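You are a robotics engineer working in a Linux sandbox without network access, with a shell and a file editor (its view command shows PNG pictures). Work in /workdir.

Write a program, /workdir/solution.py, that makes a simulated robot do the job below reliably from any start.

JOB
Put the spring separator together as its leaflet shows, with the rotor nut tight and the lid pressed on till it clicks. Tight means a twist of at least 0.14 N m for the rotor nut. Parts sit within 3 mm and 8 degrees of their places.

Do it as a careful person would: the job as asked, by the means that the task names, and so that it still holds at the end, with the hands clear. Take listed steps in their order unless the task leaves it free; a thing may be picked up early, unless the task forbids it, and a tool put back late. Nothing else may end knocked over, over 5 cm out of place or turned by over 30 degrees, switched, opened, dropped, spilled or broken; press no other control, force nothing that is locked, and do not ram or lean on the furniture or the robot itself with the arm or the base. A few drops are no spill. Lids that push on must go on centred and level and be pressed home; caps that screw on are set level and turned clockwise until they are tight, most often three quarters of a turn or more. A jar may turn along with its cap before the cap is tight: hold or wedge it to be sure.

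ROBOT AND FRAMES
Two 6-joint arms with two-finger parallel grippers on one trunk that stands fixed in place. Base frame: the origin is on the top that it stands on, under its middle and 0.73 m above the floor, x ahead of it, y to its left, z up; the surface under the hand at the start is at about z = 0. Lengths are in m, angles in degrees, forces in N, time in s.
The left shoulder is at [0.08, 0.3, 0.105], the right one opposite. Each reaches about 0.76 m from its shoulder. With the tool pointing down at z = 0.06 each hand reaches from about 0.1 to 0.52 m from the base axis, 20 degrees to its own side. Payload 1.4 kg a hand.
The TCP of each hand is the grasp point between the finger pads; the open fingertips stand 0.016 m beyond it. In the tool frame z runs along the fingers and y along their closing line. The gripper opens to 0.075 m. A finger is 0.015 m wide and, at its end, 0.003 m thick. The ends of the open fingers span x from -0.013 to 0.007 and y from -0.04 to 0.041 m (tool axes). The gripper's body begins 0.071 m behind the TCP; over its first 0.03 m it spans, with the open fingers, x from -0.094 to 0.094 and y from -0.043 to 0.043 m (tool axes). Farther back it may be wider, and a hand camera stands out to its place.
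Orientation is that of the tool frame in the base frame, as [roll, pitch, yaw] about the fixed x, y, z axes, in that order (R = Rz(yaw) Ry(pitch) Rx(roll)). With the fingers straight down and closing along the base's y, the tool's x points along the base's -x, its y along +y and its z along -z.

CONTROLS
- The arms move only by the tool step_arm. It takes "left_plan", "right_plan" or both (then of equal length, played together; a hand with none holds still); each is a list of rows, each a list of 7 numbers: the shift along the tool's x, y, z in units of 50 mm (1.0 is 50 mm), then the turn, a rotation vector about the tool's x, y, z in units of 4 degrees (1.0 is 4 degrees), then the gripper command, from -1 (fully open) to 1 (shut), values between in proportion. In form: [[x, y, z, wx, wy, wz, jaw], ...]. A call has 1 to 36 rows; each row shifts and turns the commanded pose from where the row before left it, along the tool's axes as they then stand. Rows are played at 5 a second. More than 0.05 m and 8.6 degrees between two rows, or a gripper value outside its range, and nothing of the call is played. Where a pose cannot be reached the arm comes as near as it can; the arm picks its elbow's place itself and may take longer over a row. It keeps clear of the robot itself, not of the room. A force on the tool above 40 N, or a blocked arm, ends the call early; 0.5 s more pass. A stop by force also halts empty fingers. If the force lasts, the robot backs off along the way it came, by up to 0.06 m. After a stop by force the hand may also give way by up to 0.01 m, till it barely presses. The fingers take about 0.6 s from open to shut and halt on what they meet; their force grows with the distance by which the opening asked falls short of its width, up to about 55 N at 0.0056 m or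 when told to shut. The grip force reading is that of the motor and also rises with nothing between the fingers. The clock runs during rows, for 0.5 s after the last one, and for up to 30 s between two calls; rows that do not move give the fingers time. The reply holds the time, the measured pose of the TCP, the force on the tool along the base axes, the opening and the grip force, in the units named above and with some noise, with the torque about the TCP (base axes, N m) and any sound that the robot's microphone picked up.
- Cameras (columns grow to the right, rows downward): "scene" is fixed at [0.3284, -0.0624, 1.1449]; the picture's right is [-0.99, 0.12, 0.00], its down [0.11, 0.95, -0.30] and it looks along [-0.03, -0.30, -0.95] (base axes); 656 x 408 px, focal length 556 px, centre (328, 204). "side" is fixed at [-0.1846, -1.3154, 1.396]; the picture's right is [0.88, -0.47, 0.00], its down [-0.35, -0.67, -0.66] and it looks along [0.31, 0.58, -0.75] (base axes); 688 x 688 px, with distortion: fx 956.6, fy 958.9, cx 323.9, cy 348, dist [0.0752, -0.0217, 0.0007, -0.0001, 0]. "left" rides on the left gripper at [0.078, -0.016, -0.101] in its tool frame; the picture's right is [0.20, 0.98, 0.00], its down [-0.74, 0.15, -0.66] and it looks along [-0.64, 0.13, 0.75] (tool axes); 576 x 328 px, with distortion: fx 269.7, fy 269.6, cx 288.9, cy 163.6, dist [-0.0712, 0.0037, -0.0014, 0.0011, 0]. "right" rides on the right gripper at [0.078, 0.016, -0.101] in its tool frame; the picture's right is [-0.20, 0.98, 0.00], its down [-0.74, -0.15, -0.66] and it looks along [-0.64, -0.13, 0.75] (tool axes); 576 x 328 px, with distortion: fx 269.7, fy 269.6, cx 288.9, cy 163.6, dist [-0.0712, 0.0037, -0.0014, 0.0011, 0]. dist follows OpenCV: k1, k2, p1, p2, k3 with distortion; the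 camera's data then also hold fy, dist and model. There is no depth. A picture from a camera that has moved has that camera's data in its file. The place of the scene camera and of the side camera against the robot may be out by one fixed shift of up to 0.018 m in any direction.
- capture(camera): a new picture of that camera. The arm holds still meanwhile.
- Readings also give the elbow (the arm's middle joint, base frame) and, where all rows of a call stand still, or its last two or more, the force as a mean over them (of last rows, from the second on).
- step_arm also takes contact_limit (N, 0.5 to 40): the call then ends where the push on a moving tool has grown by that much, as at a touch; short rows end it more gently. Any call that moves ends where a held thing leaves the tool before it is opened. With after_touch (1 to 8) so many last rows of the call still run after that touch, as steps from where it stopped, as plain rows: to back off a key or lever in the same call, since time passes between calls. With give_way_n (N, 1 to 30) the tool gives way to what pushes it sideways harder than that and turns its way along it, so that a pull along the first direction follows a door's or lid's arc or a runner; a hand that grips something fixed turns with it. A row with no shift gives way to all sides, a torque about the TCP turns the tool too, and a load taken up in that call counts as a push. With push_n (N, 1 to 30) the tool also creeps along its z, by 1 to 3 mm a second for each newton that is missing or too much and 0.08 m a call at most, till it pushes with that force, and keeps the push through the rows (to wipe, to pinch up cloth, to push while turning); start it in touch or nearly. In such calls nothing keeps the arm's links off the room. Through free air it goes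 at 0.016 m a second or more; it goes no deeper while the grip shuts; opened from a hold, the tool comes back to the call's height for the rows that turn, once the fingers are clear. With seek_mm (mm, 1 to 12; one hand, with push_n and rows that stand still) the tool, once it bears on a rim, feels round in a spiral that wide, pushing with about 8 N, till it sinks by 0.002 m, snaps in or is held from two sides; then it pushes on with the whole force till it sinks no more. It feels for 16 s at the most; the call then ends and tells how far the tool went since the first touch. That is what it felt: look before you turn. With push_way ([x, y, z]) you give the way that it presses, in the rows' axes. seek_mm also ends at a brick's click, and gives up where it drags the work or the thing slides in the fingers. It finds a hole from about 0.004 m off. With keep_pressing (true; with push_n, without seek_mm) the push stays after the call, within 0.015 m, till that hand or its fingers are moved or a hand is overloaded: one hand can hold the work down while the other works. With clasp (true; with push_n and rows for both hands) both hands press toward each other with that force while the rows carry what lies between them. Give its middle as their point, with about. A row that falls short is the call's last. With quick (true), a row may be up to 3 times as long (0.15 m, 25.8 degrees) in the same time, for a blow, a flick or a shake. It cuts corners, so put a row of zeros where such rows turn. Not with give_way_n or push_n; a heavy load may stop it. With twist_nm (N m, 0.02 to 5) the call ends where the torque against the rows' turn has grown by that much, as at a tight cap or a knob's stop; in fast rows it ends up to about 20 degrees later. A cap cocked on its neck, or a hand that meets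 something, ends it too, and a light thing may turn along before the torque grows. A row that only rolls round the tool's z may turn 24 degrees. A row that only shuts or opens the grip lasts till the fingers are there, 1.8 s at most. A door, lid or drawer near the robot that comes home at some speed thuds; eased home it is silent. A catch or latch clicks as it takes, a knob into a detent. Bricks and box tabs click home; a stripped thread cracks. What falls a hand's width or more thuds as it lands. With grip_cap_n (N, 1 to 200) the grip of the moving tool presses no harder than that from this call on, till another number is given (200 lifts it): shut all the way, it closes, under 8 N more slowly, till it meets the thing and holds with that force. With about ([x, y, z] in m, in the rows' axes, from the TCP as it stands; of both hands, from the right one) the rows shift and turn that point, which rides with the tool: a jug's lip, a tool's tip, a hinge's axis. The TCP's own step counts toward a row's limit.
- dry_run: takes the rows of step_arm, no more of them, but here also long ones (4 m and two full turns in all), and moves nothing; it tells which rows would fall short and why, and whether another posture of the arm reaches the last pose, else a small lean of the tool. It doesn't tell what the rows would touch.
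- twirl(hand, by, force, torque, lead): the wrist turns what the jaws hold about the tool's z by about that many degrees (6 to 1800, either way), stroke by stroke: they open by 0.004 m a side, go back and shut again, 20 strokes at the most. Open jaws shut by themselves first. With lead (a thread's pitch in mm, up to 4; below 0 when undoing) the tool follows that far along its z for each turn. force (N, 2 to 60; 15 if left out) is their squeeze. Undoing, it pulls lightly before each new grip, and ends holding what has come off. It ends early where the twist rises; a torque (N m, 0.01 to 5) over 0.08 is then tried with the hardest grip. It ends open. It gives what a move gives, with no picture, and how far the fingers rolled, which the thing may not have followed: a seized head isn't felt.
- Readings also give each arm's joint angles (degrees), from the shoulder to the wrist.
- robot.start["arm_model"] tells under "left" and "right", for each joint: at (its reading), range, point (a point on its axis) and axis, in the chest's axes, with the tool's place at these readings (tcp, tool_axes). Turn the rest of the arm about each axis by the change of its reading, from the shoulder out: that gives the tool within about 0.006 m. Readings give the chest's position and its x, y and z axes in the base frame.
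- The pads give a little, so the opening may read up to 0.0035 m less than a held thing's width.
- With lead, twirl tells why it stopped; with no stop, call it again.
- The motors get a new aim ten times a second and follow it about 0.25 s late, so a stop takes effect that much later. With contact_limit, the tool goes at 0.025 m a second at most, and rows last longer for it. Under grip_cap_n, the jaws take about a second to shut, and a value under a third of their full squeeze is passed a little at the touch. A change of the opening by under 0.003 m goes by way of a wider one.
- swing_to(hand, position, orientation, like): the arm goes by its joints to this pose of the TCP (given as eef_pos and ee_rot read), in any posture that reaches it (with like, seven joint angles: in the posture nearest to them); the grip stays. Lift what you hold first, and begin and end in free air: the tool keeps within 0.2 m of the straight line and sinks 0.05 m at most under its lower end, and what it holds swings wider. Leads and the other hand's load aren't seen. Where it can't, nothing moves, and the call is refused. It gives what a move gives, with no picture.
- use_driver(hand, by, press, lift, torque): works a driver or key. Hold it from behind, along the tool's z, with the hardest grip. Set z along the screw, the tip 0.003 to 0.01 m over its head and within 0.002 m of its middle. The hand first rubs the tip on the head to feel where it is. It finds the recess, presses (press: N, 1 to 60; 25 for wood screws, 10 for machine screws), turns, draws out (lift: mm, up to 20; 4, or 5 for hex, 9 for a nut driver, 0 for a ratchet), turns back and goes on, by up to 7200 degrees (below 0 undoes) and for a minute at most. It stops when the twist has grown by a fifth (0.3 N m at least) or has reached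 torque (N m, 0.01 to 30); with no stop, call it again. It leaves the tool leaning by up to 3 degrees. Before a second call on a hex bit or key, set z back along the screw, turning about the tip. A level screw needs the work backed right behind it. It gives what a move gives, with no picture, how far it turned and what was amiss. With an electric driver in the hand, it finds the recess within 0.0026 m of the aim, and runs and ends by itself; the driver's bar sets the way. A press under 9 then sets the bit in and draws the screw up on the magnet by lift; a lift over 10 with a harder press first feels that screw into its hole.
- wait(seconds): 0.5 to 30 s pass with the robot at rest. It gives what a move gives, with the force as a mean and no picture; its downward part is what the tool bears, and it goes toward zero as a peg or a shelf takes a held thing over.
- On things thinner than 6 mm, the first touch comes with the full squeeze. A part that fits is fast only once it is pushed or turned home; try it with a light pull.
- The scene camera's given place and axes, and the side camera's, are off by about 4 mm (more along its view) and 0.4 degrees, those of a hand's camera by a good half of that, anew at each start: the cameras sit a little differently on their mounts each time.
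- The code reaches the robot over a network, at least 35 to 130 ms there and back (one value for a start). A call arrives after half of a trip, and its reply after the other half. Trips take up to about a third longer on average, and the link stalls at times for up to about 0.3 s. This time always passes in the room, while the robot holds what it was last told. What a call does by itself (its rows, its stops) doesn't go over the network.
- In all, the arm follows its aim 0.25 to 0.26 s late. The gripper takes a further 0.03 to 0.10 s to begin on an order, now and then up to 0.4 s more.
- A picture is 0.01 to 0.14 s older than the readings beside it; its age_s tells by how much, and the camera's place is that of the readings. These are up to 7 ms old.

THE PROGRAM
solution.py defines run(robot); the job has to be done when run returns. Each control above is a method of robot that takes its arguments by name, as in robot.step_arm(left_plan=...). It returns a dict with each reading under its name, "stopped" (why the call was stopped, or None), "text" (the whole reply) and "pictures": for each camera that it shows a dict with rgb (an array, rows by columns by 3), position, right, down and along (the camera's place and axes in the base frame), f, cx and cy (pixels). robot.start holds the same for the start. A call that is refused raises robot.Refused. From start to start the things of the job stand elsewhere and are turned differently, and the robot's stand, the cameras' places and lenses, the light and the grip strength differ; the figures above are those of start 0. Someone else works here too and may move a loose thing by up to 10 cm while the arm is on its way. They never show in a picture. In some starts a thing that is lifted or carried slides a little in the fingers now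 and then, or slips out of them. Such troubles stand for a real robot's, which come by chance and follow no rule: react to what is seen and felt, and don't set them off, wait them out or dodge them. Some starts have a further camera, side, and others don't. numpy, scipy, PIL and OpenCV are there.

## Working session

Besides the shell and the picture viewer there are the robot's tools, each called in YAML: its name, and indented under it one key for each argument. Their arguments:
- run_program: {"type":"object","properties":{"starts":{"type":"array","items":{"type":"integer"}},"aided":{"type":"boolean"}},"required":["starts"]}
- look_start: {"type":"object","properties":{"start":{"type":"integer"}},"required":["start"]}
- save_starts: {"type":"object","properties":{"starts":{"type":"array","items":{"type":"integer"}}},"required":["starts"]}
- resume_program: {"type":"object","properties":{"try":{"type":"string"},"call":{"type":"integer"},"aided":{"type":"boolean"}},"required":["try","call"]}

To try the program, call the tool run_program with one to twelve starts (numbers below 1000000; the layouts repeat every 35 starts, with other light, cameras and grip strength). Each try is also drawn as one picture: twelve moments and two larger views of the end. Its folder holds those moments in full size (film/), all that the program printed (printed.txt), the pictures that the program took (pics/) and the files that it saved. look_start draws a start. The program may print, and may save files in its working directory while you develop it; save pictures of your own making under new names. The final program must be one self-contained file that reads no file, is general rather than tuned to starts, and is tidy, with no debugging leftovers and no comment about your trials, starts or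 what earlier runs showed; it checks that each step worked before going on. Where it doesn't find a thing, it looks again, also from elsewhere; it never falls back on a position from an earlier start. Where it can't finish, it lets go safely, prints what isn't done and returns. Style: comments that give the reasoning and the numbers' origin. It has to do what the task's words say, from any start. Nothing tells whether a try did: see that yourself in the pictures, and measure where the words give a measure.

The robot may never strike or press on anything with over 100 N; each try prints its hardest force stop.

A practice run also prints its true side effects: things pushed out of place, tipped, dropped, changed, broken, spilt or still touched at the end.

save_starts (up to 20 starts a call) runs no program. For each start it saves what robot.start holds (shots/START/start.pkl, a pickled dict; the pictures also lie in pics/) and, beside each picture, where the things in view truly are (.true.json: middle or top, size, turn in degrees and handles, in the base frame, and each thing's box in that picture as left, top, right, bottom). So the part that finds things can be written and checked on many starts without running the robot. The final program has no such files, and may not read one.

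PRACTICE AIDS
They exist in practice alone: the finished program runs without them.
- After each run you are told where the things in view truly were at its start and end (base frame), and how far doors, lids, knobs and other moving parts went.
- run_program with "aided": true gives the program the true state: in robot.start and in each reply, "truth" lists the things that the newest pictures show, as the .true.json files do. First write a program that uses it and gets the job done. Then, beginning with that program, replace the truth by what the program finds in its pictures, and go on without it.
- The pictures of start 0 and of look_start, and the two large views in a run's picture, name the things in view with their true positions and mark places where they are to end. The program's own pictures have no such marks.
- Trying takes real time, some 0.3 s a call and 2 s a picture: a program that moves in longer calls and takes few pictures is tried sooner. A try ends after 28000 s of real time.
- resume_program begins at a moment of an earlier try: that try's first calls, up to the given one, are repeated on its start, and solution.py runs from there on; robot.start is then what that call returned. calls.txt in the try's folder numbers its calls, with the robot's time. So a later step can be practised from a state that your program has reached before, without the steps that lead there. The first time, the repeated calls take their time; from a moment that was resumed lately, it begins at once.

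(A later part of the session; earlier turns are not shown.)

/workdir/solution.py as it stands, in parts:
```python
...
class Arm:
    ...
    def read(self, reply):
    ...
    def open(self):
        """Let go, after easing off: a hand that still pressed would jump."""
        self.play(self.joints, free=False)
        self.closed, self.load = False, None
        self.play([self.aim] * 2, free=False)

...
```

```bash
cd /workdir && cp -r src src_ctx7 && dev/build.sh && python3 -c "import ast;ast.parse(open('solution.py').read())" && cat src/p1_math.py src/p2_shapes.py
```

```text
"""Put the spring separator together: cup, rotor, nut, drum, gate, lid, hopper.

The program keeps a model of every part and fits it to the edges in its
pictures. The same fits tell how far each arm truly is from its readings, which
is what lets it enter fits of under a millimetre.

Lengths are in mm and angles in degrees, except in the calls to the robot.
Poses are 4 x 4 matrices; most helpers also take stacks of them.
"""
from functools import cached_property
from itertools import product
from typing import NamedTuple

import cv2
import numpy as np
from scipy.sparse.csgraph import dijkstra
from scipy.spatial import ConvexHull
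from scipy.spatial.distance import cdist
from scipy.spatial.transform import Rotation

X, Y, Z = np.eye(3)


class Setback(Exception):
    """A step did not work; the caller may look again and retry."""


# ---------------------------------------------------------------- poses

def motion(twist):
    """The pose with this shift (first three) and rotation vector (last three)."""
    twist = np.asarray(twist, float)
    T = np.zeros(twist.shape[:-1] + (4, 4))
    turns = Rotation.from_rotvec(twist[..., 3:].reshape(-1, 3), degrees=True)
    T[..., :3, :3] = turns.as_matrix().reshape(twist.shape[:-1] + (3, 3))
    T[..., :3, 3] = twist[..., :3]
    T[..., 3, 3] = 1
    return T


def twist_of(T):
    turns = Rotation.from_matrix(T[..., :3, :3].reshape(-1, 3, 3)).as_rotvec(degrees=True)
    return np.concatenate([T[..., :3, 3], turns.reshape(T.shape[:-2] + (3,))], -1)


def shift(by):
    by = np.asarray(by, float)
    return motion(np.concatenate([by, 0 * by], -1))


def turn(axis, angle):
    by = np.asarray(angle, float)[..., None] * axis
    return motion(np.concatenate([0 * by, by], -1))


def frame(axes, metres):
    """The pose with these three axes (rounded, so made square again) at this place."""
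    T = shift(1000 * np.asarray(metres))
    T[:3, :3] = Rotation.from_matrix(np.transpose(axes)).as_matrix()
    return T


def inverse(T):
    return np.linalg.inv(T)


def apply(T, points):
    return points @ np.swapaxes(T[..., :3, :3], -1, -2) + T[..., None, :3, 3]


def length(v):
    return np.linalg.norm(v, axis=-1)


def unit(v):
    return v / np.maximum(length(v), 1e-12)[..., None]


def angle_between(a, b):
    return np.degrees(np.arccos(np.clip((a * b).sum(-1), -1, 1)))


def between(A, B, parts):
    """Poses on the straight way from A to B, at these parts of it."""
    step = twist_of(inverse(A) @ B)
    return A @ motion(np.multiply.outer(parts, step))


DOWN = turn(Y, 180)  # fingers down, closing along y, the camera toward -x


# ---------------------------------------------------------------- shapes

class Shape:
    """Turned profiles and convex blocks, with points along their sharp edges."""

    def __init__(self, pitch=2.0):
        self.pitch = pitch
        self.points, self.tangents = np.zeros((0, 3)), np.zeros((0, 3))
        self.cones = np.zeros((0, 6))  # centre x, y, then r, z at both ends
        self.profiles, self.blocks = [], []
        self.low, self.high = np.full(3, np.inf), np.full(3, -np.inf)
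        self.telltale = -np.inf  # of a thing that is nearly round, only the edges beyond this x tell its turn

    def _edge(self, points, tangents):
        self.points = np.vstack([self.points, points])
        self.tangents = np.vstack([self.tangents, np.broadcast_to(tangents, points.shape)])

    def _enclose(self, corners):
        self.low = np.minimum(self.low, np.min(corners, 0))
        self.high = np.maximum(self.high, np.max(corners, 0))

    def lines(self, corners):
        for a, b in zip(np.array(corners[:-1], float), np.array(corners[1:], float)):
            n = max(1, round(length(b - a) / self.pitch))
            self._edge(a + np.outer((np.arange(n) + 0.5) / n, b - a), unit(b - a))
        return self

    def loop(self, corners):
        return self.lines(corners + corners[:1])

    def turned(self, profile, at=(0, 0), smooth=(), gap=0):
        """A closed (r, z) profile; its corners are edges, but for `smooth` ones and a `gap` toward +x."""
        self.profiles.append((np.array(at), np.array(profile, float)))
        for i, ((r, z), end) in enumerate(zip(profile, profile[1:] + profile[:1])):
            self._enclose([(at[0] - r, at[1] - r, z), (at[0] + r, at[1] + r, z)])
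            if r or end[0]:
                self.cones = np.vstack([self.cones, [*at, r, z, *end]])
            if r and i not in smooth:
                n = max(12, round(2 * np.pi * r / self.pitch))
                a = np.radians(gap + (360 - 2 * gap) * (np.arange(n) + 0.5) / n)
                self._edge(np.c_[at[0] + r * np.cos(a), at[1] + r * np.sin(a), z + 0 * a],
                           np.c_[-np.sin(a), np.cos(a), 0 * a])
        return self

    def block(self, corners):
        self._enclose(corners)
        self.blocks.append(np.unique(ConvexHull(corners).equations.round(6), axis=0))
        return self

    def box(self, xs, ys, zs, yaw=0):
        corners = apply(turn(Z, yaw), np.array([(x, y, z) for x in xs for y in ys for z in zs], float))
        for i in range(8):
            for bit in (1, 2, 4):
                if not i & bit:
                    self.lines([corners[i], corners[i + bit]])
        return self.block(corners)

    @property
    def middle(self):
        return (self.low + self.high) / 2

    @property
    def size(self):
        return self.high - self.low

    @property
    def radius(self):
        return length(self.size) / 2

    def edges(self, eye):
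        """The sharp edges and the flanks of the round walls, as seen from `eye`."""
        points, tangents = [self.points], [self.tangents]
        for x, y, r0, z0, r1, z1 in self.cones[self.cones[:, 5] - self.cones[:, 3] > 2]:
            slope = (r1 - r0) / (z1 - z0)
            cosine = (r0 + slope * (eye[2] - z0)) / np.hypot(eye[0] - x, eye[1] - y)
            if abs(cosine) < 1:
                z = np.arange(z0 + self.pitch / 2, z1, self.pitch) - z0
                for a in np.arctan2(eye[1] - y, eye[0] - x) + np.arccos(cosine) * np.array([-1, 1]):
                    out = np.array([np.cos(a), np.sin(a), 0])
                    points.append([x, y, z0] + r0 * out + np.outer(z, Z + slope * out))
                    tangents.append(np.tile(unit(Z + slope * out), (len(z), 1)))
        return np.vstack(points), np.vstack(tangents)

    def hides(self, eye, points):
        """Which points have this shape between them and the eye."""
        way, far = unit(points - eye), length(points - eye) - 0.8
        hidden = np.zeros(len(points), bool)
        with np.errstate(all='ignore'):
            for x, y, r0, z0, r1, z1 in self.cones:
                ex, ey = eye[0] - x, eye[1] - y
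                if z0 == z1:
                    t = (z0 - eye[2]) / way[:, 2]
                    r = np.hypot(ex + t * way[:, 0], ey + t * way[:, 1])
                    hidden |= (t > 0) & (t < far) & ((r - r0) * (r - r1) < 0)
                    continue
                slope = (r1 - r0) / (z1 - z0)
                r = r0 + slope * (eye[2] - z0)
                a = 1 - (1 + slope ** 2) * way[:, 2] ** 2
                b = way @ [ex, ey, -slope * r]
                root = np.sqrt(b * b - a * (ex * ex + ey * ey - r * r))
                for t in ((-b - root) / a, (-b + root) / a):
                    z = eye[2] + t * way[:, 2]
                    hidden |= (t > 0) & (t < far) & ((z - z0) * (z - z1) < 0)
            for planes in self.blocks:
                slant = way @ planes[:, :3].T
                t = -(planes[:, :3] @ eye + planes[:, 3]) / slant
                enter, leave = np.where(slant < 0, t, 0).max(1), np.where(slant > 0, t, np.inf).min(1)
                hidden |= (enter < leave) & (enter < far)
        return hidden

    def distance(self, points, within=np.inf):
        """How far the points are outside the shape (negative inside), up to `within`."""
        best = np.full(len(points), within, float)
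        x, y, z = points.T
        for at, a in self.profiles:
            r = np.hypot(x - at[0], y - at[1])
            near = np.maximum(r - a[:, 0].max(), z - a[:, 1].max()) < best
            out, up = r[near] - a[:, :1], z[near] - a[:, 1:]
            run, rise = (np.roll(a, -1, 0) - a).T[..., None]
            along = np.clip((out * run + up * rise) / (run ** 2 + rise ** 2), 0, 1)
            inside = (((up >= 0) != (up >= rise)) & ((run * up - rise * out) * rise > 0)).sum(0) % 2
            best[near] = np.minimum(best[near], np.hypot(out - along * run, up - along * rise).min(0) * (1 - 2 * inside))
        for planes in self.blocks:
            d = planes[:, :3] @ points.T + planes[:, 3:]
            best = np.minimum(best, np.sqrt((np.maximum(d, 0) ** 2).sum(0)) + np.minimum(d.max(0), 0))
        return best


# The sizes were measured on the parts by fitting these models to close pictures
# from many sides. Each model stands upright, with z = 0 at its foot.

def base_shape():
    """The origin is under the shaft; +x points to the cup's ring and the notch."""
    s = Shape().box((-54.2, 134.2), (-51.6, 51.6), (0, 5.5))
    s.turned([(0, 5.5), (47, 5.5), (47, 78), (42.7, 78), (41, 76), (41, 70), (0, 70)], smooth=(4,), gap=12)
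    for y in (-1, 1):
        s.lines([(41.9, 8.1 * y, 78), (46.2, 8.9 * y, 78)])
        for x in (-45.3, 125.3):
            s.turned([(0, 5.5), (3.5, 5.5), (3.5, 8.5), (0, 8.5)], at=(x, 42.7 * y), smooth=(1,))
    s.turned([(26, 5.5), (30.5, 5.5), (30.5, 12), (27.5, 12), (26, 10)], at=(98, 0), smooth=(3,))
    s.turned([(0, 70), (9, 70), (9, 73), (0, 73)])
    s.box((-4, 4), (-4, 4), (73, 95))
    return s.turned([(0, 95), (3, 95), (3, 108.8), (0, 108.8)])


def cup_shape():
    return Shape().turned([(0, 0), (24.6, 0), (27.5, 55), (24.4, 55), (21.5, 3), (0, 3)], smooth=(4,))


def rotor_shape():
    s = Shape(1.5).turned([(0, 0), (32, 0), (32, 3.9), (10, 3.9), (10, 25.8), (0, 25.8)])
    s.loop([(4.36 * x, 4.36 * y, 25.8) for x, y in ((1, 1), (-1, 1), (-1, -1), (1, -1))])
    for yaw in (0, 90, 180, 270):
        s.box((9, 30.9), (-1.4, 1.4), (3.9, 12.7), yaw)
    return s


def nut_shape():
    """A knurled head with a chamfer, on a collar."""
    return Shape(1.2).turned([(3.25, 0), (9.5, 0), (9.5, 3), (12.2, 3), (12.2, 13), (11.4, 14), (3.25, 14)],
                             smooth=(0, 1, 2))


def drum_shape():
    """+x runs along the chute; the key sits under its root."""
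    s = Shape().turned([(37.5, 0), (40, 0), (40, 62), (37.5, 62)])
    s.box((38, 104), (-12, 12), (26, 47.5)).box((38, 47.1), (-6.6, 6.6), (0, 14))
    s.telltale = 48
    return s.loop([(68 + 2.2 * x, 9.1 * y, 47.5) for x, y in ((1, 1), (-1, 1), (-1, -1), (1, -1))])


def gate_shape():
    """The blade is thin along x and has an eye near its end."""
    s = Shape(1.2).box((-5.6, 5.6), (-10.8, 10.8), (21.7, 37)).box((-1.5, 1.5), (-8.3, 8.3), (0, 21.7))
    for x in (-1.5, 1.5):
        s.loop([(x, 3.3 * np.cos(a), 6.3 + 3.3 * np.sin(a)) for a in np.arange(12) * np.pi / 6])
    return s


def lid_shape():
    return Shape().turned([(11.3, 0), (36, 0), (36, 7.2), (42, 7.2), (42, 11), (16, 11), (16, 27),
                           (12.5, 27), (11.3, 25.4)], smooth=(0, 2, 7))


def hopper_shape():
    return Shape(1.5).turned([(7.6, 0), (10.2, 0), (10.2, 14.5), (14.8, 14.5), (14.8, 18.6), (28, 36),
                              (28, 46), (24.9, 46), (24.9, 36), (7.6, 18.9)], smooth=(0, 2, 4))


def rest_shape():
    return Shape().box((-19.8, 19.8), (1.75, 17.9), (0, 13.8)).box((-19.8, 19.8), (-17.9, -1.75), (0, 13.8))


def leaflet_shape():
    """An A3 sheet that leans back toward +x on its stand; the origin is under its lower edge."""
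    sheet = [(0, -210, 1), (0, 210, 1), (135, 210, 265), (135, -210, 265)]
    return Shape(8).loop(sheet).block(sheet + [(193, -210, 0), (193, 210, 0)])
```

run_program:
  starts: [42,53,64,46,49,45]
  aided: true

```text
start 42: the program ran to its end; ended at 1312 s after 826 calls; force stops 0; side effects: ss gate is still touched; picture: runs/024_start42/film.png
truly, at the start (base frame, m): catch cup middle [0.427, -0.311, 0.028], turned 81.0 degrees; orange rotor middle [0.205, -0.173, 0.013], turned 9.0 degrees; separator drum middle [0.381, -0.176, 0.031], turned 85.0 degrees; chute gate middle [0.291, -0.255, 0.006], turned 55.0 degrees; feed hopper middle [0.138, -0.543, 0.023], turned -27.0 degrees; rotor nut middle [0.466, -0.112, 0.007], turned -68.0 degrees; drum lid middle [0.351, -0.597, 0.014], turned 68.0 degrees; return spring middle [0.358, 0.338, 0.025], turned 90.0 degrees; press ram middle [0.448, 0.373, 0.045], turned -95.0 degrees; return spring middle [0.343, 0.408, 0.025], turned 160.0 degrees; brass die middle [0.243, 0.173, 0.008], turned -84.0 degrees; gate rest middle [0.238, -0.452, 0.007], turned 0.0 degrees; hand press leaflet middle [0.632, 0.188, 0.133], turned -90.0 degrees; spring separator leaflet middle [0.623, -0.456, 0.133], turned -92.0 degrees; thumb nut middle [0.373, 0.053, 0.007], turned 90.0 degrees; thumb nut middle [0.383, -0.017, 0.007], turned 90.0 degrees
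truly, at the end (base frame, m): catch cup middle [0.348, -0.481, 0.034], turned 50.0 degrees; separator drum middle [0.348, -0.415, 0.101], turned -91.0 degrees; chute gate middle [0.347, -0.453, 0.149], turned -88.0 degrees; feed hopper middle [0.122, -0.535, 0.019], turned -13.0 degrees; drum lid middle [0.348, -0.383, 0.139], turned 82.0 degrees; gate rest middle [0.238, -0.452, 0.007], turned 0.0 degrees; return spring middle [0.358, 0.338, 0.025], turned 90.0 degrees; brass die middle [0.243, 0.173, 0.008], turned -84.0 degrees; return spring middle [0.343, 0.408, 0.025], turned 160.0 degrees; spring separator leaflet middle [0.623, -0.456, 0.133], turned -92.0 degrees; press ram middle [0.448, 0.373, 0.045], turned -95.0 degrees; palm knob middle [0.283, 0.028, 0.015], turned 90.0 degrees; thumb nut middle [0.373, 0.053, 0.007], turned 90.0 degrees; thumb nut middle [0.383, -0.017, 0.007], turned 90.0 degrees; press bridge middle [0.463, 0.018, 0.006], turned -86.0 degrees; hand press leaflet middle [0.632, 0.188, 0.133], turned -90.0 degrees
Setback: the catch cup is not where it was
Setback: the rotor is not where it was
Setback: the drum sticks on its way in
Setback: the hopper is nowhere to be seen
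Setback: the hopper is nowhere to be seen
Setback: the hopper is nowhere to be seen
Setback: the hopper is nowhere to be seen
Setback: the hopper is nowhere to be seen
Setback: the hopper is nowhere to be seen
Setback: the hopper is nowhere to be seen
Setback: the hopper is nowhere to be seen
Setback: the hopper is nowhere to be seen
Setback: the hopper is nowhere to be seen
Setback: the chute gate is not in its seat
Setback: the gate does not go in
Setback: there is no place to put the chute gate down
Setback: there is no place to put the chute gate down
Setback: there is no place to put the chute gate down
Not fitted: chute gate, hopper
calls 826 real 1648 cpu 160

start 53: the program ran to its end; ended at 1642 s after 1097 calls; force stops 0; side effects: none; picture: runs/024_start53/film.png
truly, at the start (base frame, m): catch cup middle [0.445, -0.296, 0.028], turned -70.0 degrees; orange rotor middle [0.189, -0.192, 0.013], turned -117.0 degrees; separator drum middle [0.363, -0.14, 0.031], turned 103.0 degrees; chute gate middle [0.359, -0.38, 0.013], turned -12.0 degrees; feed hopper middle [0.429, -0.453, 0.023], turned 149.0 degrees; rotor nut middle [0.216, -0.296, 0.007], turned 91.0 degrees; drum lid middle [0.18, -0.462, 0.014], turned 117.0 degrees; return spring middle [0.358, 0.438, 0.025], turned 90.0 degrees; thumb nut middle [0.373, 0.153, 0.007], turned 90.0 degrees; brass die middle [0.243, 0.273, 0.008], turned -84.0 degrees; gate rest middle [0.238, -0.352, 0.007], turned 0.0 degrees; press ram middle [0.448, 0.473, 0.045], turned -95.0 degrees; spring separator leaflet middle [0.623, -0.312, 0.133], turned -89.0 degrees; press bridge middle [0.463, 0.118, 0.006], turned -86.0 degrees; hand press leaflet middle [0.632, 0.288, 0.133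], turned -90.0 degrees; palm knob middle [0.283, 0.128, 0.015], turned 90.0 degrees
truly, at the end (base frame, m): catch cup middle [0.285, -0.494, 0.028], turned 161.0 degrees; orange rotor middle [0.189, -0.192, 0.013], turned -117.0 degrees; separator drum middle [0.363, -0.14, 0.031], turned 103.0 degrees; chute gate middle [0.349, -0.375, 0.012], turned 172.0 degrees; feed hopper middle [0.429, -0.453, 0.023], turned 149.0 degrees; rotor nut middle [0.216, -0.296, 0.007], turned 91.0 degrees; drum lid middle [0.18, -0.462, 0.014], turned 117.0 degrees; brass die middle [0.243, 0.273, 0.008], turned -84.0 degrees; palm knob middle [0.283, 0.128, 0.015], turned 90.0 degrees; return spring middle [0.358, 0.438, 0.025], turned 90.0 degrees; thumb nut middle [0.373, 0.153, 0.007], turned 90.0 degrees; return spring middle [0.343, 0.508, 0.025], turned 160.0 degrees; thumb nut middle [0.383, 0.083, 0.007], turned 90.0 degrees; press ram middle [0.448, 0.473, 0.045], turned -95.0 degrees; gate rest middle [0.238, -0.352, 0.007], turned 0.0 degrees; press bridge middle [0.463, 0.118, 0.006], turned -86.0 degrees
Setback: the catch cup does not go in
Setback: the right arm was stopped on its way
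Setback: the catch cup does not go in
Setback: the right arm was stopped on its way
Setback: the catch cup does not go in
Setback: the catch cup does not go in
Setback: the catch cup does not go in
Setback: the catch cup does not go in
Setback: the catch cup does not go in
Setback: the catch cup does not go in
Setback: the catch cup does not go in
Setback: the catch cup does not go in
Setback: the catch cup does not go in
Setback: the catch cup does not go in
Setback: the catch cup does not go in
Setback: the catch cup does not go in
Not fitted: catch cup, rotor, rotor nut, drum, chute gate, lid, hopper
calls 1097 real 2374 cpu 118

start 64: the program ran to its end; ended at 1553 s after 1031 calls; force stops 0; side effects: none; picture: runs/024_start64/film.png
truly, at the start (base frame, m): catch cup middle [0.248, -0.143, 0.028], turned 46.0 degrees; orange rotor middle [0.216, -0.046, 0.013], turned -98.0 degrees; separator drum middle [0.454, -0.137, 0.031], turned -86.0 degrees; chute gate middle [0.136, -0.32, 0.006], turned 81.0 degrees; feed hopper middle [0.425, -0.494, 0.023], turned -38.0 degrees; rotor nut middle [0.168, -0.191, 0.007], turned -45.0 degrees; drum lid middle [0.185, -0.443, 0.014], turned 71.0 degrees; thumb nut middle [0.373, 0.253, 0.007], turned 90.0 degrees; press bridge middle [0.463, 0.218, 0.006], turned -86.0 degrees; thumb nut middle [0.383, 0.183, 0.007], turned 90.0 degrees; palm knob middle [0.283, 0.228, 0.015], turned 90.0 degrees; brass die middle [0.243, 0.373, 0.008], turned -84.0 degrees; hand press leaflet middle [0.632, 0.388, 0.133], turned -90.0 degrees; return spring middle [0.358, 0.538, 0.025], turned 90.0 degrees; press ram middle [0.448, 0.573, 0.045], turned -95.0 degrees; gate rest middle [0.238, -0.252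, 0.007], turned 0.0 degrees
truly, at the end (base frame, m): catch cup middle [0.349, -0.28, 0.034], turned -149.0 degrees; separator drum middle [0.347, -0.215, 0.101], turned -91.0 degrees; chute gate middle [0.406, -0.042, 0.019], turned -15.0 degrees; feed hopper middle [0.348, -0.183, 0.16], turned 19.0 degrees; drum lid middle [0.348, -0.183, 0.139], turned 160.0 degrees; return spring middle [0.358, 0.538, 0.025], turned 90.0 degrees; brass die middle [0.243, 0.373, 0.008], turned -84.0 degrees; press ram middle [0.448, 0.573, 0.045], turned -95.0 degrees; gate rest middle [0.238, -0.252, 0.007], turned 0.0 degrees; palm knob middle [0.283, 0.228, 0.015], turned 90.0 degrees; thumb nut middle [0.373, 0.253, 0.007], turned 90.0 degrees
Setback: the rotor is not where it was
Setback: the hand does not get to the chute gate
Setback: the chute gate is not in its seat
Setback: the gate does not go in
Setback: the right arm does not reach that far
Setback: the chute gate is not where it was
Setback: the chute gate is not in its seat
Setback: the gate does not go in
Setback: the gate does not go in
Setback: the gate does not go in
Setback: the gate does not go in
Setback: the gate does not go in
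Setback: the right hand gets no view of [ 131. -334.    6.]
Setback: the right hand gets no view of [ 131. -334.    6.]
Setback: the right hand gets no view of [ 131. -334.    6.]
Setback: the right hand gets no view of [ 131. -334.    6.]
Not fitted: chute gate
calls 1031 real 2262 cpu 350

start 46: the program ran to its end; ended at 1616 s after 871 calls; force stops 0; side effects: none; picture: runs/024_start46/film.png
truly, at the start (base frame, m): catch cup middle [0.311, -0.34, 0.028], turned 161.0 degrees; orange rotor middle [0.234, 0.098, 0.013], turned -109.0 degrees; separator drum middle [0.379, -0.009, 0.031], turned -79.0 degrees; chute gate middle [0.241, -0.12, 0.007], turned 0.0 degrees; feed hopper middle [0.31, -0.228, 0.023], turned 43.0 degrees; rotor nut middle [0.018, -0.163, 0.007], turned -44.0 degrees; drum lid middle [0.096, -0.143, 0.014], turned -6.0 degrees; press bridge middle [0.413, 0.318, 0.006], turned -86.0 degrees; thumb nut middle [0.333, 0.283, 0.007], turned 90.0 degrees; thumb nut middle [0.323, 0.353, 0.007], turned 90.0 degrees; palm knob middle [0.233, 0.328, 0.015], turned 90.0 degrees; spring separator leaflet middle [0.582, -0.122, 0.133], turned -90.0 degrees; hand press leaflet middle [0.582, 0.488, 0.133], turned -90.0 degrees; gate rest middle [0.188, -0.152, 0.007], turned 0.0 degrees; brass die middle [0.193, 0.473, 0.008], turned -84.0 degrees; return spring middle [0.308, 0.638, 0.025], turned 90.0 degrees
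truly, at the end (base frame, m): catch cup middle [0.298, -0.181, 0.034], turned 101.0 degrees; orange rotor middle [0.298, -0.082, 0.086], turned -90.0 degrees; separator drum middle [0.299, -0.113, 0.101], turned -88.0 degrees; chute gate middle [0.102, -0.203, 0.019], turned 112.0 degrees; feed hopper middle [0.143, 0.019, 0.023], turned 119.0 degrees; rotor nut middle [0.298, -0.082, 0.106], turned -67.0 degrees; drum lid middle [0.096, -0.143, 0.014], turned -6.0 degrees; brass die middle [0.193, 0.473, 0.008], turned -84.0 degrees; return spring middle [0.308, 0.638, 0.025], turned 90.0 degrees; palm knob middle [0.233, 0.328, 0.015], turned 90.0 degrees; press ram middle [0.398, 0.673, 0.045], turned -95.0 degrees; thumb nut middle [0.323, 0.353, 0.007], turned 90.0 degrees; thumb nut middle [0.333, 0.283, 0.007], turned 90.0 degrees; press bridge middle [0.413, 0.318, 0.006], turned -86.0 degrees; hand press leaflet middle [0.582, 0.488, 0.133], turned -90.0 degrees
Setback: the drum slipped out
Setback: the chute gate is not in its seat
Setback: the chute gate is nowhere to be seen
Setback: the chute gate is nowhere to be seen
Setback: the chute gate is nowhere to be seen
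Setback: the chute gate is nowhere to be seen
Setback: the chute gate is nowhere to be seen
Setback: the chute gate is nowhere to be seen
Setback: the chute gate is nowhere to be seen
Setback: the chute gate is nowhere to be seen
Setback: the chute gate is nowhere to be seen
Setback: the chute gate is nowhere to be seen
Setback: the chute gate is nowhere to be seen
Setback: the chute gate is nowhere to be seen
Setback: the chute gate is nowhere to be seen
Setback: the chute gate is nowhere to be seen
Not fitted: chute gate, lid, hopper
calls 871 real 1944 cpu 312

start 49: the program ran to its end; ended at 475 s after 344 calls; force stops 0; side effects: none; picture: runs/024_start49/film.png
truly, at the start (base frame, m): catch cup middle [0.481, 0.197, 0.028], turned 18.0 degrees; orange rotor middle [0.072, -0.112, 0.013], turned 61.0 degrees; separator drum middle [0.384, 0.012, 0.031], turned -94.0 degrees; chute gate middle [0.149, 0.097, 0.006], turned 167.0 degrees; feed hopper middle [0.377, -0.273, 0.023], turned 41.0 degrees; rotor nut middle [0.222, -0.169, 0.007], turned 127.0 degrees; drum lid middle [0.236, -0.256, 0.014], turned -92.0 degrees; thumb nut middle [0.333, 0.333, 0.007], turned 90.0 degrees; press bridge middle [0.413, 0.368, 0.006], turned -86.0 degrees; thumb nut middle [0.323, 0.403, 0.007], turned 90.0 degrees; palm knob middle [0.233, 0.378, 0.015], turned 90.0 degrees; spring separator leaflet middle [0.564, -0.098, 0.133], turned -91.0 degrees; hand press leaflet middle [0.582, 0.538, 0.133], turned -90.0 degrees; gate rest middle [0.188, -0.102, 0.007], turned 0.0 degrees; brass die middle [0.193, 0.523, 0.008], turned -84.0 degrees; return spring middle [0.308, 0.688, 0.025], turned 90.0 degrees
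truly, at the end (base frame, m): catch cup middle [0.298, -0.13, 0.034], turned 48.0 degrees; orange rotor middle [0.298, -0.032, 0.086], turned 90.0 degrees; separator drum middle [0.298, -0.063, 0.101], turned -90.0 degrees; chute gate middle [0.298, -0.098, 0.118], turned 90.0 degrees; feed hopper middle [0.298, -0.031, 0.16], turned 88.0 degrees; rotor nut middle [0.298, -0.032, 0.106], turned 121.0 degrees; drum lid middle [0.298, -0.031, 0.139], turned -33.0 degrees; brass die middle [0.193, 0.523, 0.008], turned -84.0 degrees; return spring middle [0.308, 0.688, 0.025], turned 90.0 degrees; palm knob middle [0.233, 0.378, 0.015], turned 90.0 degrees; return spring middle [0.293, 0.758, 0.025], turned 160.0 degrees; thumb nut middle [0.323, 0.403, 0.007], turned 90.0 degrees; press ram middle [0.398, 0.723, 0.045], turned -95.0 degrees; thumb nut middle [0.333, 0.333, 0.007], turned 90.0 degrees; press bridge middle [0.413, 0.368, 0.006], turned -86.0 degrees
The separator is put together.
calls 344 real 625 cpu 38

start 45: the program ran to its end; ended at 621 s after 388 calls; force stops 0; side effects: none; picture: runs/024_start45/film.png
truly, at the start (base frame, m): catch cup middle [0.198, 0.006, 0.028], turned -39.0 degrees; orange rotor middle [0.209, 0.187, 0.013], turned -139.0 degrees; separator drum middle [0.391, 0.111, 0.031], turned 54.0 degrees; chute gate middle [0.39, -0.009, 0.006], turned 53.0 degrees; feed hopper middle [0.322, -0.279, 0.023], turned -68.0 degrees; rotor nut middle [0.212, 0.091, 0.007], turned -71.0 degrees; drum lid middle [0.198, -0.232, 0.014], turned -113.0 degrees; thumb nut middle [0.333, 0.333, 0.007], turned 90.0 degrees; press bridge middle [0.413, 0.368, 0.006], turned -86.0 degrees; thumb nut middle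 [0.323, 0.403, 0.007], turned 90.0 degrees; palm knob middle [0.233, 0.378, 0.015], turned 90.0 degrees; spring separator leaflet middle [0.58, -0.08, 0.133], turned -89.0 degrees; hand press leaflet middle [0.582, 0.538, 0.133], turned -90.0 degrees; gate rest middle [0.188, -0.102, 0.007], turned 0.0 degrees; brass die middle [0.193, 0.523, 0.008], turned -84.0 degrees; return spring middle [0.308, 0.688, 0.025], turned 90.0 degrees
truly, at the end (base frame, m): catch cup middle [0.297, -0.129, 0.034], turned -72.0 degrees; orange rotor middle [0.298, -0.032, 0.086], turned 180.0 degrees; separator drum middle [0.299, -0.063, 0.101], turned -90.0 degrees; chute gate middle [0.299, -0.099, 0.118], turned 90.0 degrees; feed hopper middle [0.299, -0.031, 0.16], turned -112.0 degrees; rotor nut middle [0.298, -0.032, 0.106], turned 78.0 degrees; drum lid middle [0.299, -0.031, 0.139], turned -143.0 degrees; brass die middle [0.193, 0.523, 0.008], turned -84.0 degrees; return spring middle [0.308, 0.688, 0.025], turned 90.0 degrees; palm knob middle [0.233, 0.378, 0.015], turned 90.0 degrees; return spring middle [0.293, 0.758, 0.025], turned 160.0 degrees; thumb nut middle [0.323, 0.403, 0.007], turned 90.0 degrees; press ram middle [0.398, 0.723, 0.045], turned -95.0 degrees; thumb nut middle [0.333, 0.333, 0.007], turned 90.0 degrees; press bridge middle [0.413, 0.368, 0.006], turned -86.0 degrees
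Setback: the catch cup is not where it was
The separator is put together.
calls 388 real 770 cpu 62
```

```bash
cd /workdir && cat src/p3_view.py
```

```text
# ---------------------------------------------------------------- pictures

# Colours as log(red / green), log(blue / green) and log(green), each less the
# table's in the same picture, which takes out the camera's cast and exposure.
# Each entry holds the middle and the spread of the three.
COLOURS = {
    'blue': ((-0.72, 0.82, -0.6), (0.22, 0.16, 0.8)),
    'orange': ((0.46, -0.65, -0.25), (0.12, 0.35, 0.6)),
    'grey': ((-0.23, 0.27, 0.05), (0.035, 0.045, 0.3)),
    'steel': ((-0.20, 0.24, 0.3), (0.045, 0.055, 0.33)),
    'cream': ((-0.16, 0.135, 0.35), (0.03, 0.04, 0.3)),
    'black': ((-0.18, 0.24, -0.72), (0.055, 0.07, 0.28)),
    'paper': ((-0.20, 0.21, 0.55), (0.04, 0.05, 0.25)),
    'wood': ((0.08, -0.12, -0.15), (0.025, 0.05, 0.4)),
}
FAR = 3000.0  # beyond everything on the table


class View:
    """One picture, taken by `rig` at `joints`. A `pose` is in the camera's frame, a `place` in the base frame."""

    def __init__(self, picture, rig, joints):
        self.rig, self.joints = rig, joints
        self.rgb = picture['rgb'].astype(np.float32)
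        self.size = np.array(self.rgb.shape[1::-1])
        self.focal = np.array([picture['f'], picture.get('fy', picture['f'])])
        self.centre = np.array([picture['cx'], picture['cy']]) - 0.5  # counted from a pixel's middle
        self.lens = np.array(picture.get('dist', np.zeros(5)), float)
        self.robot_depth = np.full(self.rgb.shape[:2], FAR, np.float32)
        self.tints = {}
        self.refresh()

    def refresh(self):
        """Take up what has been learnt of the camera's errors."""
        self.pose = self.rig.camera(self.joints, self.rig.errors)
        self.from_base = inverse(self.pose)

    def project(self, points):
        depth = np.where(points[..., 2] > 10, points[..., 2], np.nan)
        x, y = points[..., 0] / depth, points[..., 1] / depth
        k1, k2, p1, p2, k3 = self.lens
        r = x * x + y * y
        gain = np.where(r < 3, 1 + r * (k1 + r * (k2 + r * k3)), np.nan)  # the lens model folds back far out
        return np.stack([x * gain + 2 * p1 * x * y + p2 * (r + 2 * x * x),
                         y * gain + 2 * p2 * x * y + p1 * (r + 2 * y * y)], -1) * self.focal + self.centre

    def rays(self, pixels):
        flat = ((np.asarray(pixels, float) - self.centre) / self.focal).reshape(-1, 1, 2)
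        flat = cv2.undistortPoints(flat, np.eye(3), self.lens).reshape(-1, 2)
        return unit(np.c_[flat, np.ones(len(flat))])

    def shows(self, points):
        """Which points lie in the picture and not behind the robot."""
        pixels = np.nan_to_num(self.project(points), nan=-1)
        inside = ((pixels > 3) & (pixels < self.size - 4)).all(-1)
        u, v = np.round(pixels * inside[:, None]).astype(int).T
        return inside & (length(points) < self.robot_depth[v, u])

    def cover_balls(self, centres, radii):
        pixels, far = self.project(centres), length(centres)
        for i in np.argsort(-far):
            if far[i] > 2 * radii[i] and np.isfinite(pixels[i]).all():
                size = radii[i] * self.focal[0] / centres[i, 2]
                cv2.circle(self.robot_depth, tuple(pixels[i].astype(int)), int(size) + 1, float(far[i]), -1)

    def cover_block(self, corners, margin):
        pixels = self.project(corners)
        outline = cv2.convexHull(pixels[np.isfinite(pixels).all(1)].astype(np.int32))
        cv2.fillConvexPoly(self.robot_depth, outline, 0)
        cv2.polylines(self.robot_depth, [outline], True, 0, 2 * margin)

    @cached_property
    def sharp(self):
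        """Log brightness, so that an edge counts the same in shade and in sun; 20 keeps the grain of black down."""
        return np.log(cv2.GaussianBlur(self.rgb, (0, 0), 0.6) + 20)

    @cached_property
    def hues(self):
        red, green, blue = np.moveaxis(np.log(cv2.GaussianBlur(self.rgb, (0, 0), 0.9) + 8), -1, 0)
        hues = np.dstack([red - green, blue - green, green])
        spots = apply(self.from_base, TABLE_GRID)
        u, v = np.round(self.project(spots[self.shows(spots)])).astype(int).T
        found = hues[v, u]
        brown = found[(found[:, 0] - found[:, 1] > 0.3) & (np.abs(found[:, 0] - 0.25) < 0.2)]
        return hues - (np.median(brown, 0) if len(brown) > 10 else (0.25, -0.33, 4.7))

    def tint(self, colour):
        """From 0 to 1, how well each pixel has this colour."""
        if colour not in self.tints:
            middle, spread = np.float32(COLOURS[colour])
            off = (((self.hues - middle) / spread) ** 2).sum(-1)
            self.tints[colour] = np.float32((self.robot_depth == FAR) / (1 + (off / 6) ** 3))
        return self.tints[colour]

    @cached_property
    def ridges(self):
        """From 0 to 1, how clearly an edge crosses each pixel, for eight directions of its normal."""
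        image = cv2.GaussianBlur(self.sharp, (0, 0), 0.7)
        gx, gy = cv2.Sobel(image, -1, 1, 0) / 8, cv2.Sobel(image, -1, 0, 1) / 8
        slopes = np.float32([length(gx * np.cos(a) + gy * np.sin(a)) for a in np.arange(8) * np.pi / 8])
        clear = np.maximum(slopes - np.roll(slopes, 4, 0), 0)
        return clear / (clear + 0.04)

    def outline(self, shape, pose, others):
        """The edge points to be seen: on the shape, in the picture, their normals there, and their share of all."""
        eye = inverse(pose)[:3, 3]
        points, tangents = shape.edges(eye)
        # Points closer than two pixels would only repeat each other.
        stride = max(1, round(2 * length(eye - shape.middle) / (shape.pitch * self.focal[0])))
        points, tangents = points[::stride], tangents[::stride]
        keep = np.flatnonzero(~shape.hides(eye, points))
        whole = max(len(keep), 1)
        keep = keep[self.shows(apply(pose, points[keep]))]
        keep = keep[~hidden_by(others, apply(pose, points[keep]))]
        pixels = self.project(apply(pose, points[keep]))
        along = unit(self.project(apply(pose, points[keep] + 0.1 * tangents[keep])) - pixels)
        return points[keep], pixels, np.c_[-along[:, 1], along[:, 0]], len(keep) / whole

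    def slopes(self, pose, points, twists):
        """How the points' pixels move with each twist."""
        return 100 * (self.project(apply(pose @ motion(0.01 * twists), points)) - self.project(apply(pose, points)))

    def sweep(self, thing, pose, others, ways):
        """Slide the model to and fro by two twists; gives the best score (0 to 1) and the pose that has it."""
        points, pixels, normals, share = self.outline(thing.shape, pose, others)
        if len(points) < 12:
            return 0.0, pose
        some = slice(None, None, 1 + len(points) // 150)
        points, pixels, normals = points[some], pixels[some], normals[some]
        slopes = np.nan_to_num(self.slopes(pose, points, ways))
        first, second = (np.linspace(-1, 1, 2 * int(np.clip(length(slope).mean() / 2, 3, 30)) + 1)  # 2 px steps
                         for slope in slopes)
        moves = first[:, None, None, None] * slopes[0] + second[:, None, None] * slopes[1]

        def sample(maps, layer, at):
            u, v = np.moveaxis((moves + at + 0.5).astype(np.int32), -1, 0)
            return maps[layer, np.clip(v, 0, self.size[1] - 1), np.clip(u, 0, self.size[0] - 1)]

        # The thing's colour should be on the model beside each edge, and not off it.
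        back, sides = inverse(pose), (pixels + 2 * normals, pixels - 2 * normals)
        on = thing.shape.hides(back[:3, 3], apply(back, FAR * self.rays(np.vstack(sides))))
        tints = np.concatenate([sample(self.tint(thing.colour)[None], 0, side) for side in sides], -1)
        colour = tints @ np.where(on, 1 / max(on.sum(), 1), -0.7 / max((~on).sum(), 1))
        way = np.round(np.arctan2(normals[:, 1], normals[:, 0]) * 8 / np.pi).astype(int) % 8
        score = 0.65 * sample(self.ridges, way, pixels).mean(-1) + 0.35 * colour
        i, j = np.unravel_index(score.argmax(), score.shape)
        return float(score.max()) * min(1, 0.6 + share), pose @ motion(first[i] * ways[0] + second[j] * ways[1])

    def find_on_table(self, thing, seed, lies, others, reach, swing):
        """The best score and place within `reach` of the seed and a turn of `swing`, in ever finer rounds."""
        place, period = shift(seed) @ lies, thing.period if abs(lies[2, 2]) > 0.99 else 360
        size = thing.shape.radius * self.focal[0] / length(self.pose[:3, 3] - place[:3, 3])
        step = np.clip(300 / size, 2, 15)  # moves the model's rim by five pixels
        near = 4 * thing.shape.radius / size
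        for reach, swing, step in ((reach, swing, 3 * step), (max(reach / 3, near), swing, step),
                                   (near, 0.7 * step, step / 3)):
            count = int(min(swing, period / 2) / step + 0.5)
            pivot = shift((place @ inverse(lies))[:3, 3])
            turned = pivot @ turn(Z, step * np.arange(-count, count + 1)) @ inverse(pivot) @ place
            score, pose = best_of(self.sweep(thing, self.from_base @ T, others, np.c_[reach * T[:2, :3], np.zeros((2, 3))])
                                  for T in turned)
            place = self.pose @ pose
        return score, place

    def find_near(self, thing, pose, others, doubt):
        """The best fit within three standard deviations; `doubt` is the pose's covariance in the thing's frame."""
        points, _, normals, _ = self.outline(thing.shape, pose, others)
        if len(points) < 12:
            return None
        # Search along the ways of being wrong that move the edges most.
        root = np.linalg.cholesky(doubt)
        moves = np.nan_to_num((self.slopes(pose, points, root.T) * normals).sum(-1))
        ways, sizes, _ = np.linalg.svd(moves, full_matrices=False)
        ways, pixels = 3 * (root @ ways).T, 3 * sizes / np.sqrt(len(points))
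        for share, pair, outer in ((1, [0, 1], 2), (0.4, [0, 1], 3), (0.4, [2, 3], 4), (0.15, [0, 1], 5)):
            count = int(min(share * pixels[outer] / 2.5, 5))
            score, pose = best_of(self.sweep(thing, pose @ motion(share * t * ways[outer]), others, share * ways[pair])
                                  for t in np.arange(-count, count + 1) / max(count, 1))
            if pixels[0] < 8:
                break
        return self.align(thing, pose, others, doubt, score)

    def blobs(self, thing, others):
        """Places on the table with much of the thing's colour, the best first."""
        xs, ys = (np.arange(TABLE_GRID[0, i], TABLE_GRID[-1, i], 4) for i in (0, 1))
        height = apply(thing.rests[0], thing.shape.middle[None])[0, 2]
        spots = np.stack(np.meshgrid(xs, ys, height, indexing='ij'), -1).reshape(-1, 3)
        points = apply(self.from_base, spots)
        clear = np.flatnonzero(self.shows(points))
        clear = clear[~hidden_by(others, points[clear])]
        u, v = np.round(self.project(points[clear])).astype(int).T
        plan = np.zeros((len(xs), len(ys)), np.float32)
        plan.flat[clear] = self.tint(thing.colour)[v, u]
        size = thing.shape.radius / 4
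        plan = cv2.GaussianBlur(plan, (0, 0), 0.4 * size) - 0.7 * cv2.GaussianBlur(plan, (0, 0), size)
        window = np.ones((2 * int(0.7 * size) + 1,) * 2)
        peaks = np.flatnonzero((plan == cv2.dilate(plan, window)) & (plan > 0.08))
        return spots[peaks[np.argsort(-plan.flat[peaks])]] * [1, 1, 0]

    def nearest_edges(self, pixels, normals, width):
        """How far along each normal the likeliest edge lies, and how strong it is."""
        t = np.arange(-np.ceil(2.5 * width) - 1, np.ceil(2.5 * width) + 1.01, 0.5)
        profile = 0
        for aside in (-1, 0, 1):
            grid = np.float32((pixels + aside * normals[:, ::-1] * [-1, 1])[:, None] + t[:, None] * normals[:, None])
            profile = profile + cv2.remap(self.sharp, grid, None, cv2.INTER_LINEAR, borderMode=cv2.BORDER_REPLICATE)
        # Back from the log: an edge lies where the plain brightness is half way.
        level = np.exp(profile / 3)
        slope = length((level[:, 2:] - level[:, :-2]) / level.mean(1, keepdims=True))
        before, peak, after, t = slope[:, :-2], slope[:, 1:-1], slope[:, 2:], t[2:-2]
        merit = np.where((peak >= before) & (peak > after), np.sqrt(peak) * np.exp(-0.5 * (t / width) ** 2), 0)
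        pick = np.arange(len(pixels)), merit.argmax(1)
        found = merit[pick] > 0
        bend = np.minimum(before[pick] - 2 * peak[pick] + after[pick], -1e-9)
        return t[pick[1]] + 0.25 * found * (before[pick] - after[pick]) / bend, peak[pick] * found

    def align(self, thing, pose, others, doubt, score):
        """Pull the model onto the picture's edges, to a fraction of a pixel."""
        start, firmness = pose, inverse(doubt)
        for width in (2, 1.5, 1.2, 1, 1):
            points, pixels, normals, share = self.outline(thing.shape, pose, others)
            if len(points) < 12:
                return None
            gaps, strength = self.nearest_edges(pixels, normals, width)
            J = np.nan_to_num((self.slopes(pose, points, np.eye(6)) * normals).sum(-1).T)
            step, home = np.zeros(6), twist_of(inverse(pose) @ start)
            for _ in range(4):
                weight = np.minimum(strength / 0.12, 1) / (1 + ((gaps - J @ step) / (0.5 * width)) ** 2) / width ** 2
                H, b = J.T @ (J * weight[:, None]), J.T @ (weight * gaps)
                step = np.linalg.solve(H + firmness, b + firmness @ home)
            pose = pose @ motion(step)
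        matched = (np.abs(gaps - J @ step) < 0.7) & (strength > 0.03)
        telling = matched[points[:, 0] > thing.shape.telltale]
        sure = len(telling) >= min(20, len(points))
        merit = score * min(matched.mean(), 1.3 * telling.mean() if sure else 1)
        # Blur moves an outline by up to a quarter of a mm, which makes the thing seem nearer or farther.
        depth = np.r_[inverse(pose)[:3, 3] - thing.shape.middle, 0, 0, 0] * 0.25 / thing.shape.radius
        return Fit(self, pose, H, b - H @ step, depth, merit, share, sure)


class Fit(NamedTuple):
    view: View
    pose: np.ndarray
    H: np.ndarray   # what the edges alone say: a twist x from this pose costs x'Hx - 2b'x
    b: np.ndarray
    depth: np.ndarray  # the twist along the line of sight that it may be off by, whatever H says
    merit: float    # right fits have 0.5 to 0.8, wrong ones seldom over 0.35
    share: float    # how much of the thing is in view
    sure: bool      # whether that is enough to tell its turn


def best_of(scored):
    return max(scored, key=lambda pair: pair[0])


def hidden_by(others, points):
    """Which points (camera frame) lie behind one of the other (shape, pose) pairs."""
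    hidden, ways = np.zeros(len(points), bool), unit(points)
    for shape, pose in others:
        middle = apply(pose, shape.middle[None])[0]
        near = length(np.cross(ways, middle)) < shape.radius
        if near.any():
            back = inverse(pose)
            hidden[near] |= shape.hides(back[:3, 3], apply(back, points[near]))
    return hidden


# The part of the table that the two arms can reach, every 20 mm.
TABLE_GRID = np.array([(x, y, 0.0) for x in range(0, 661, 20) for y in range(-720, 501, 20)])
```

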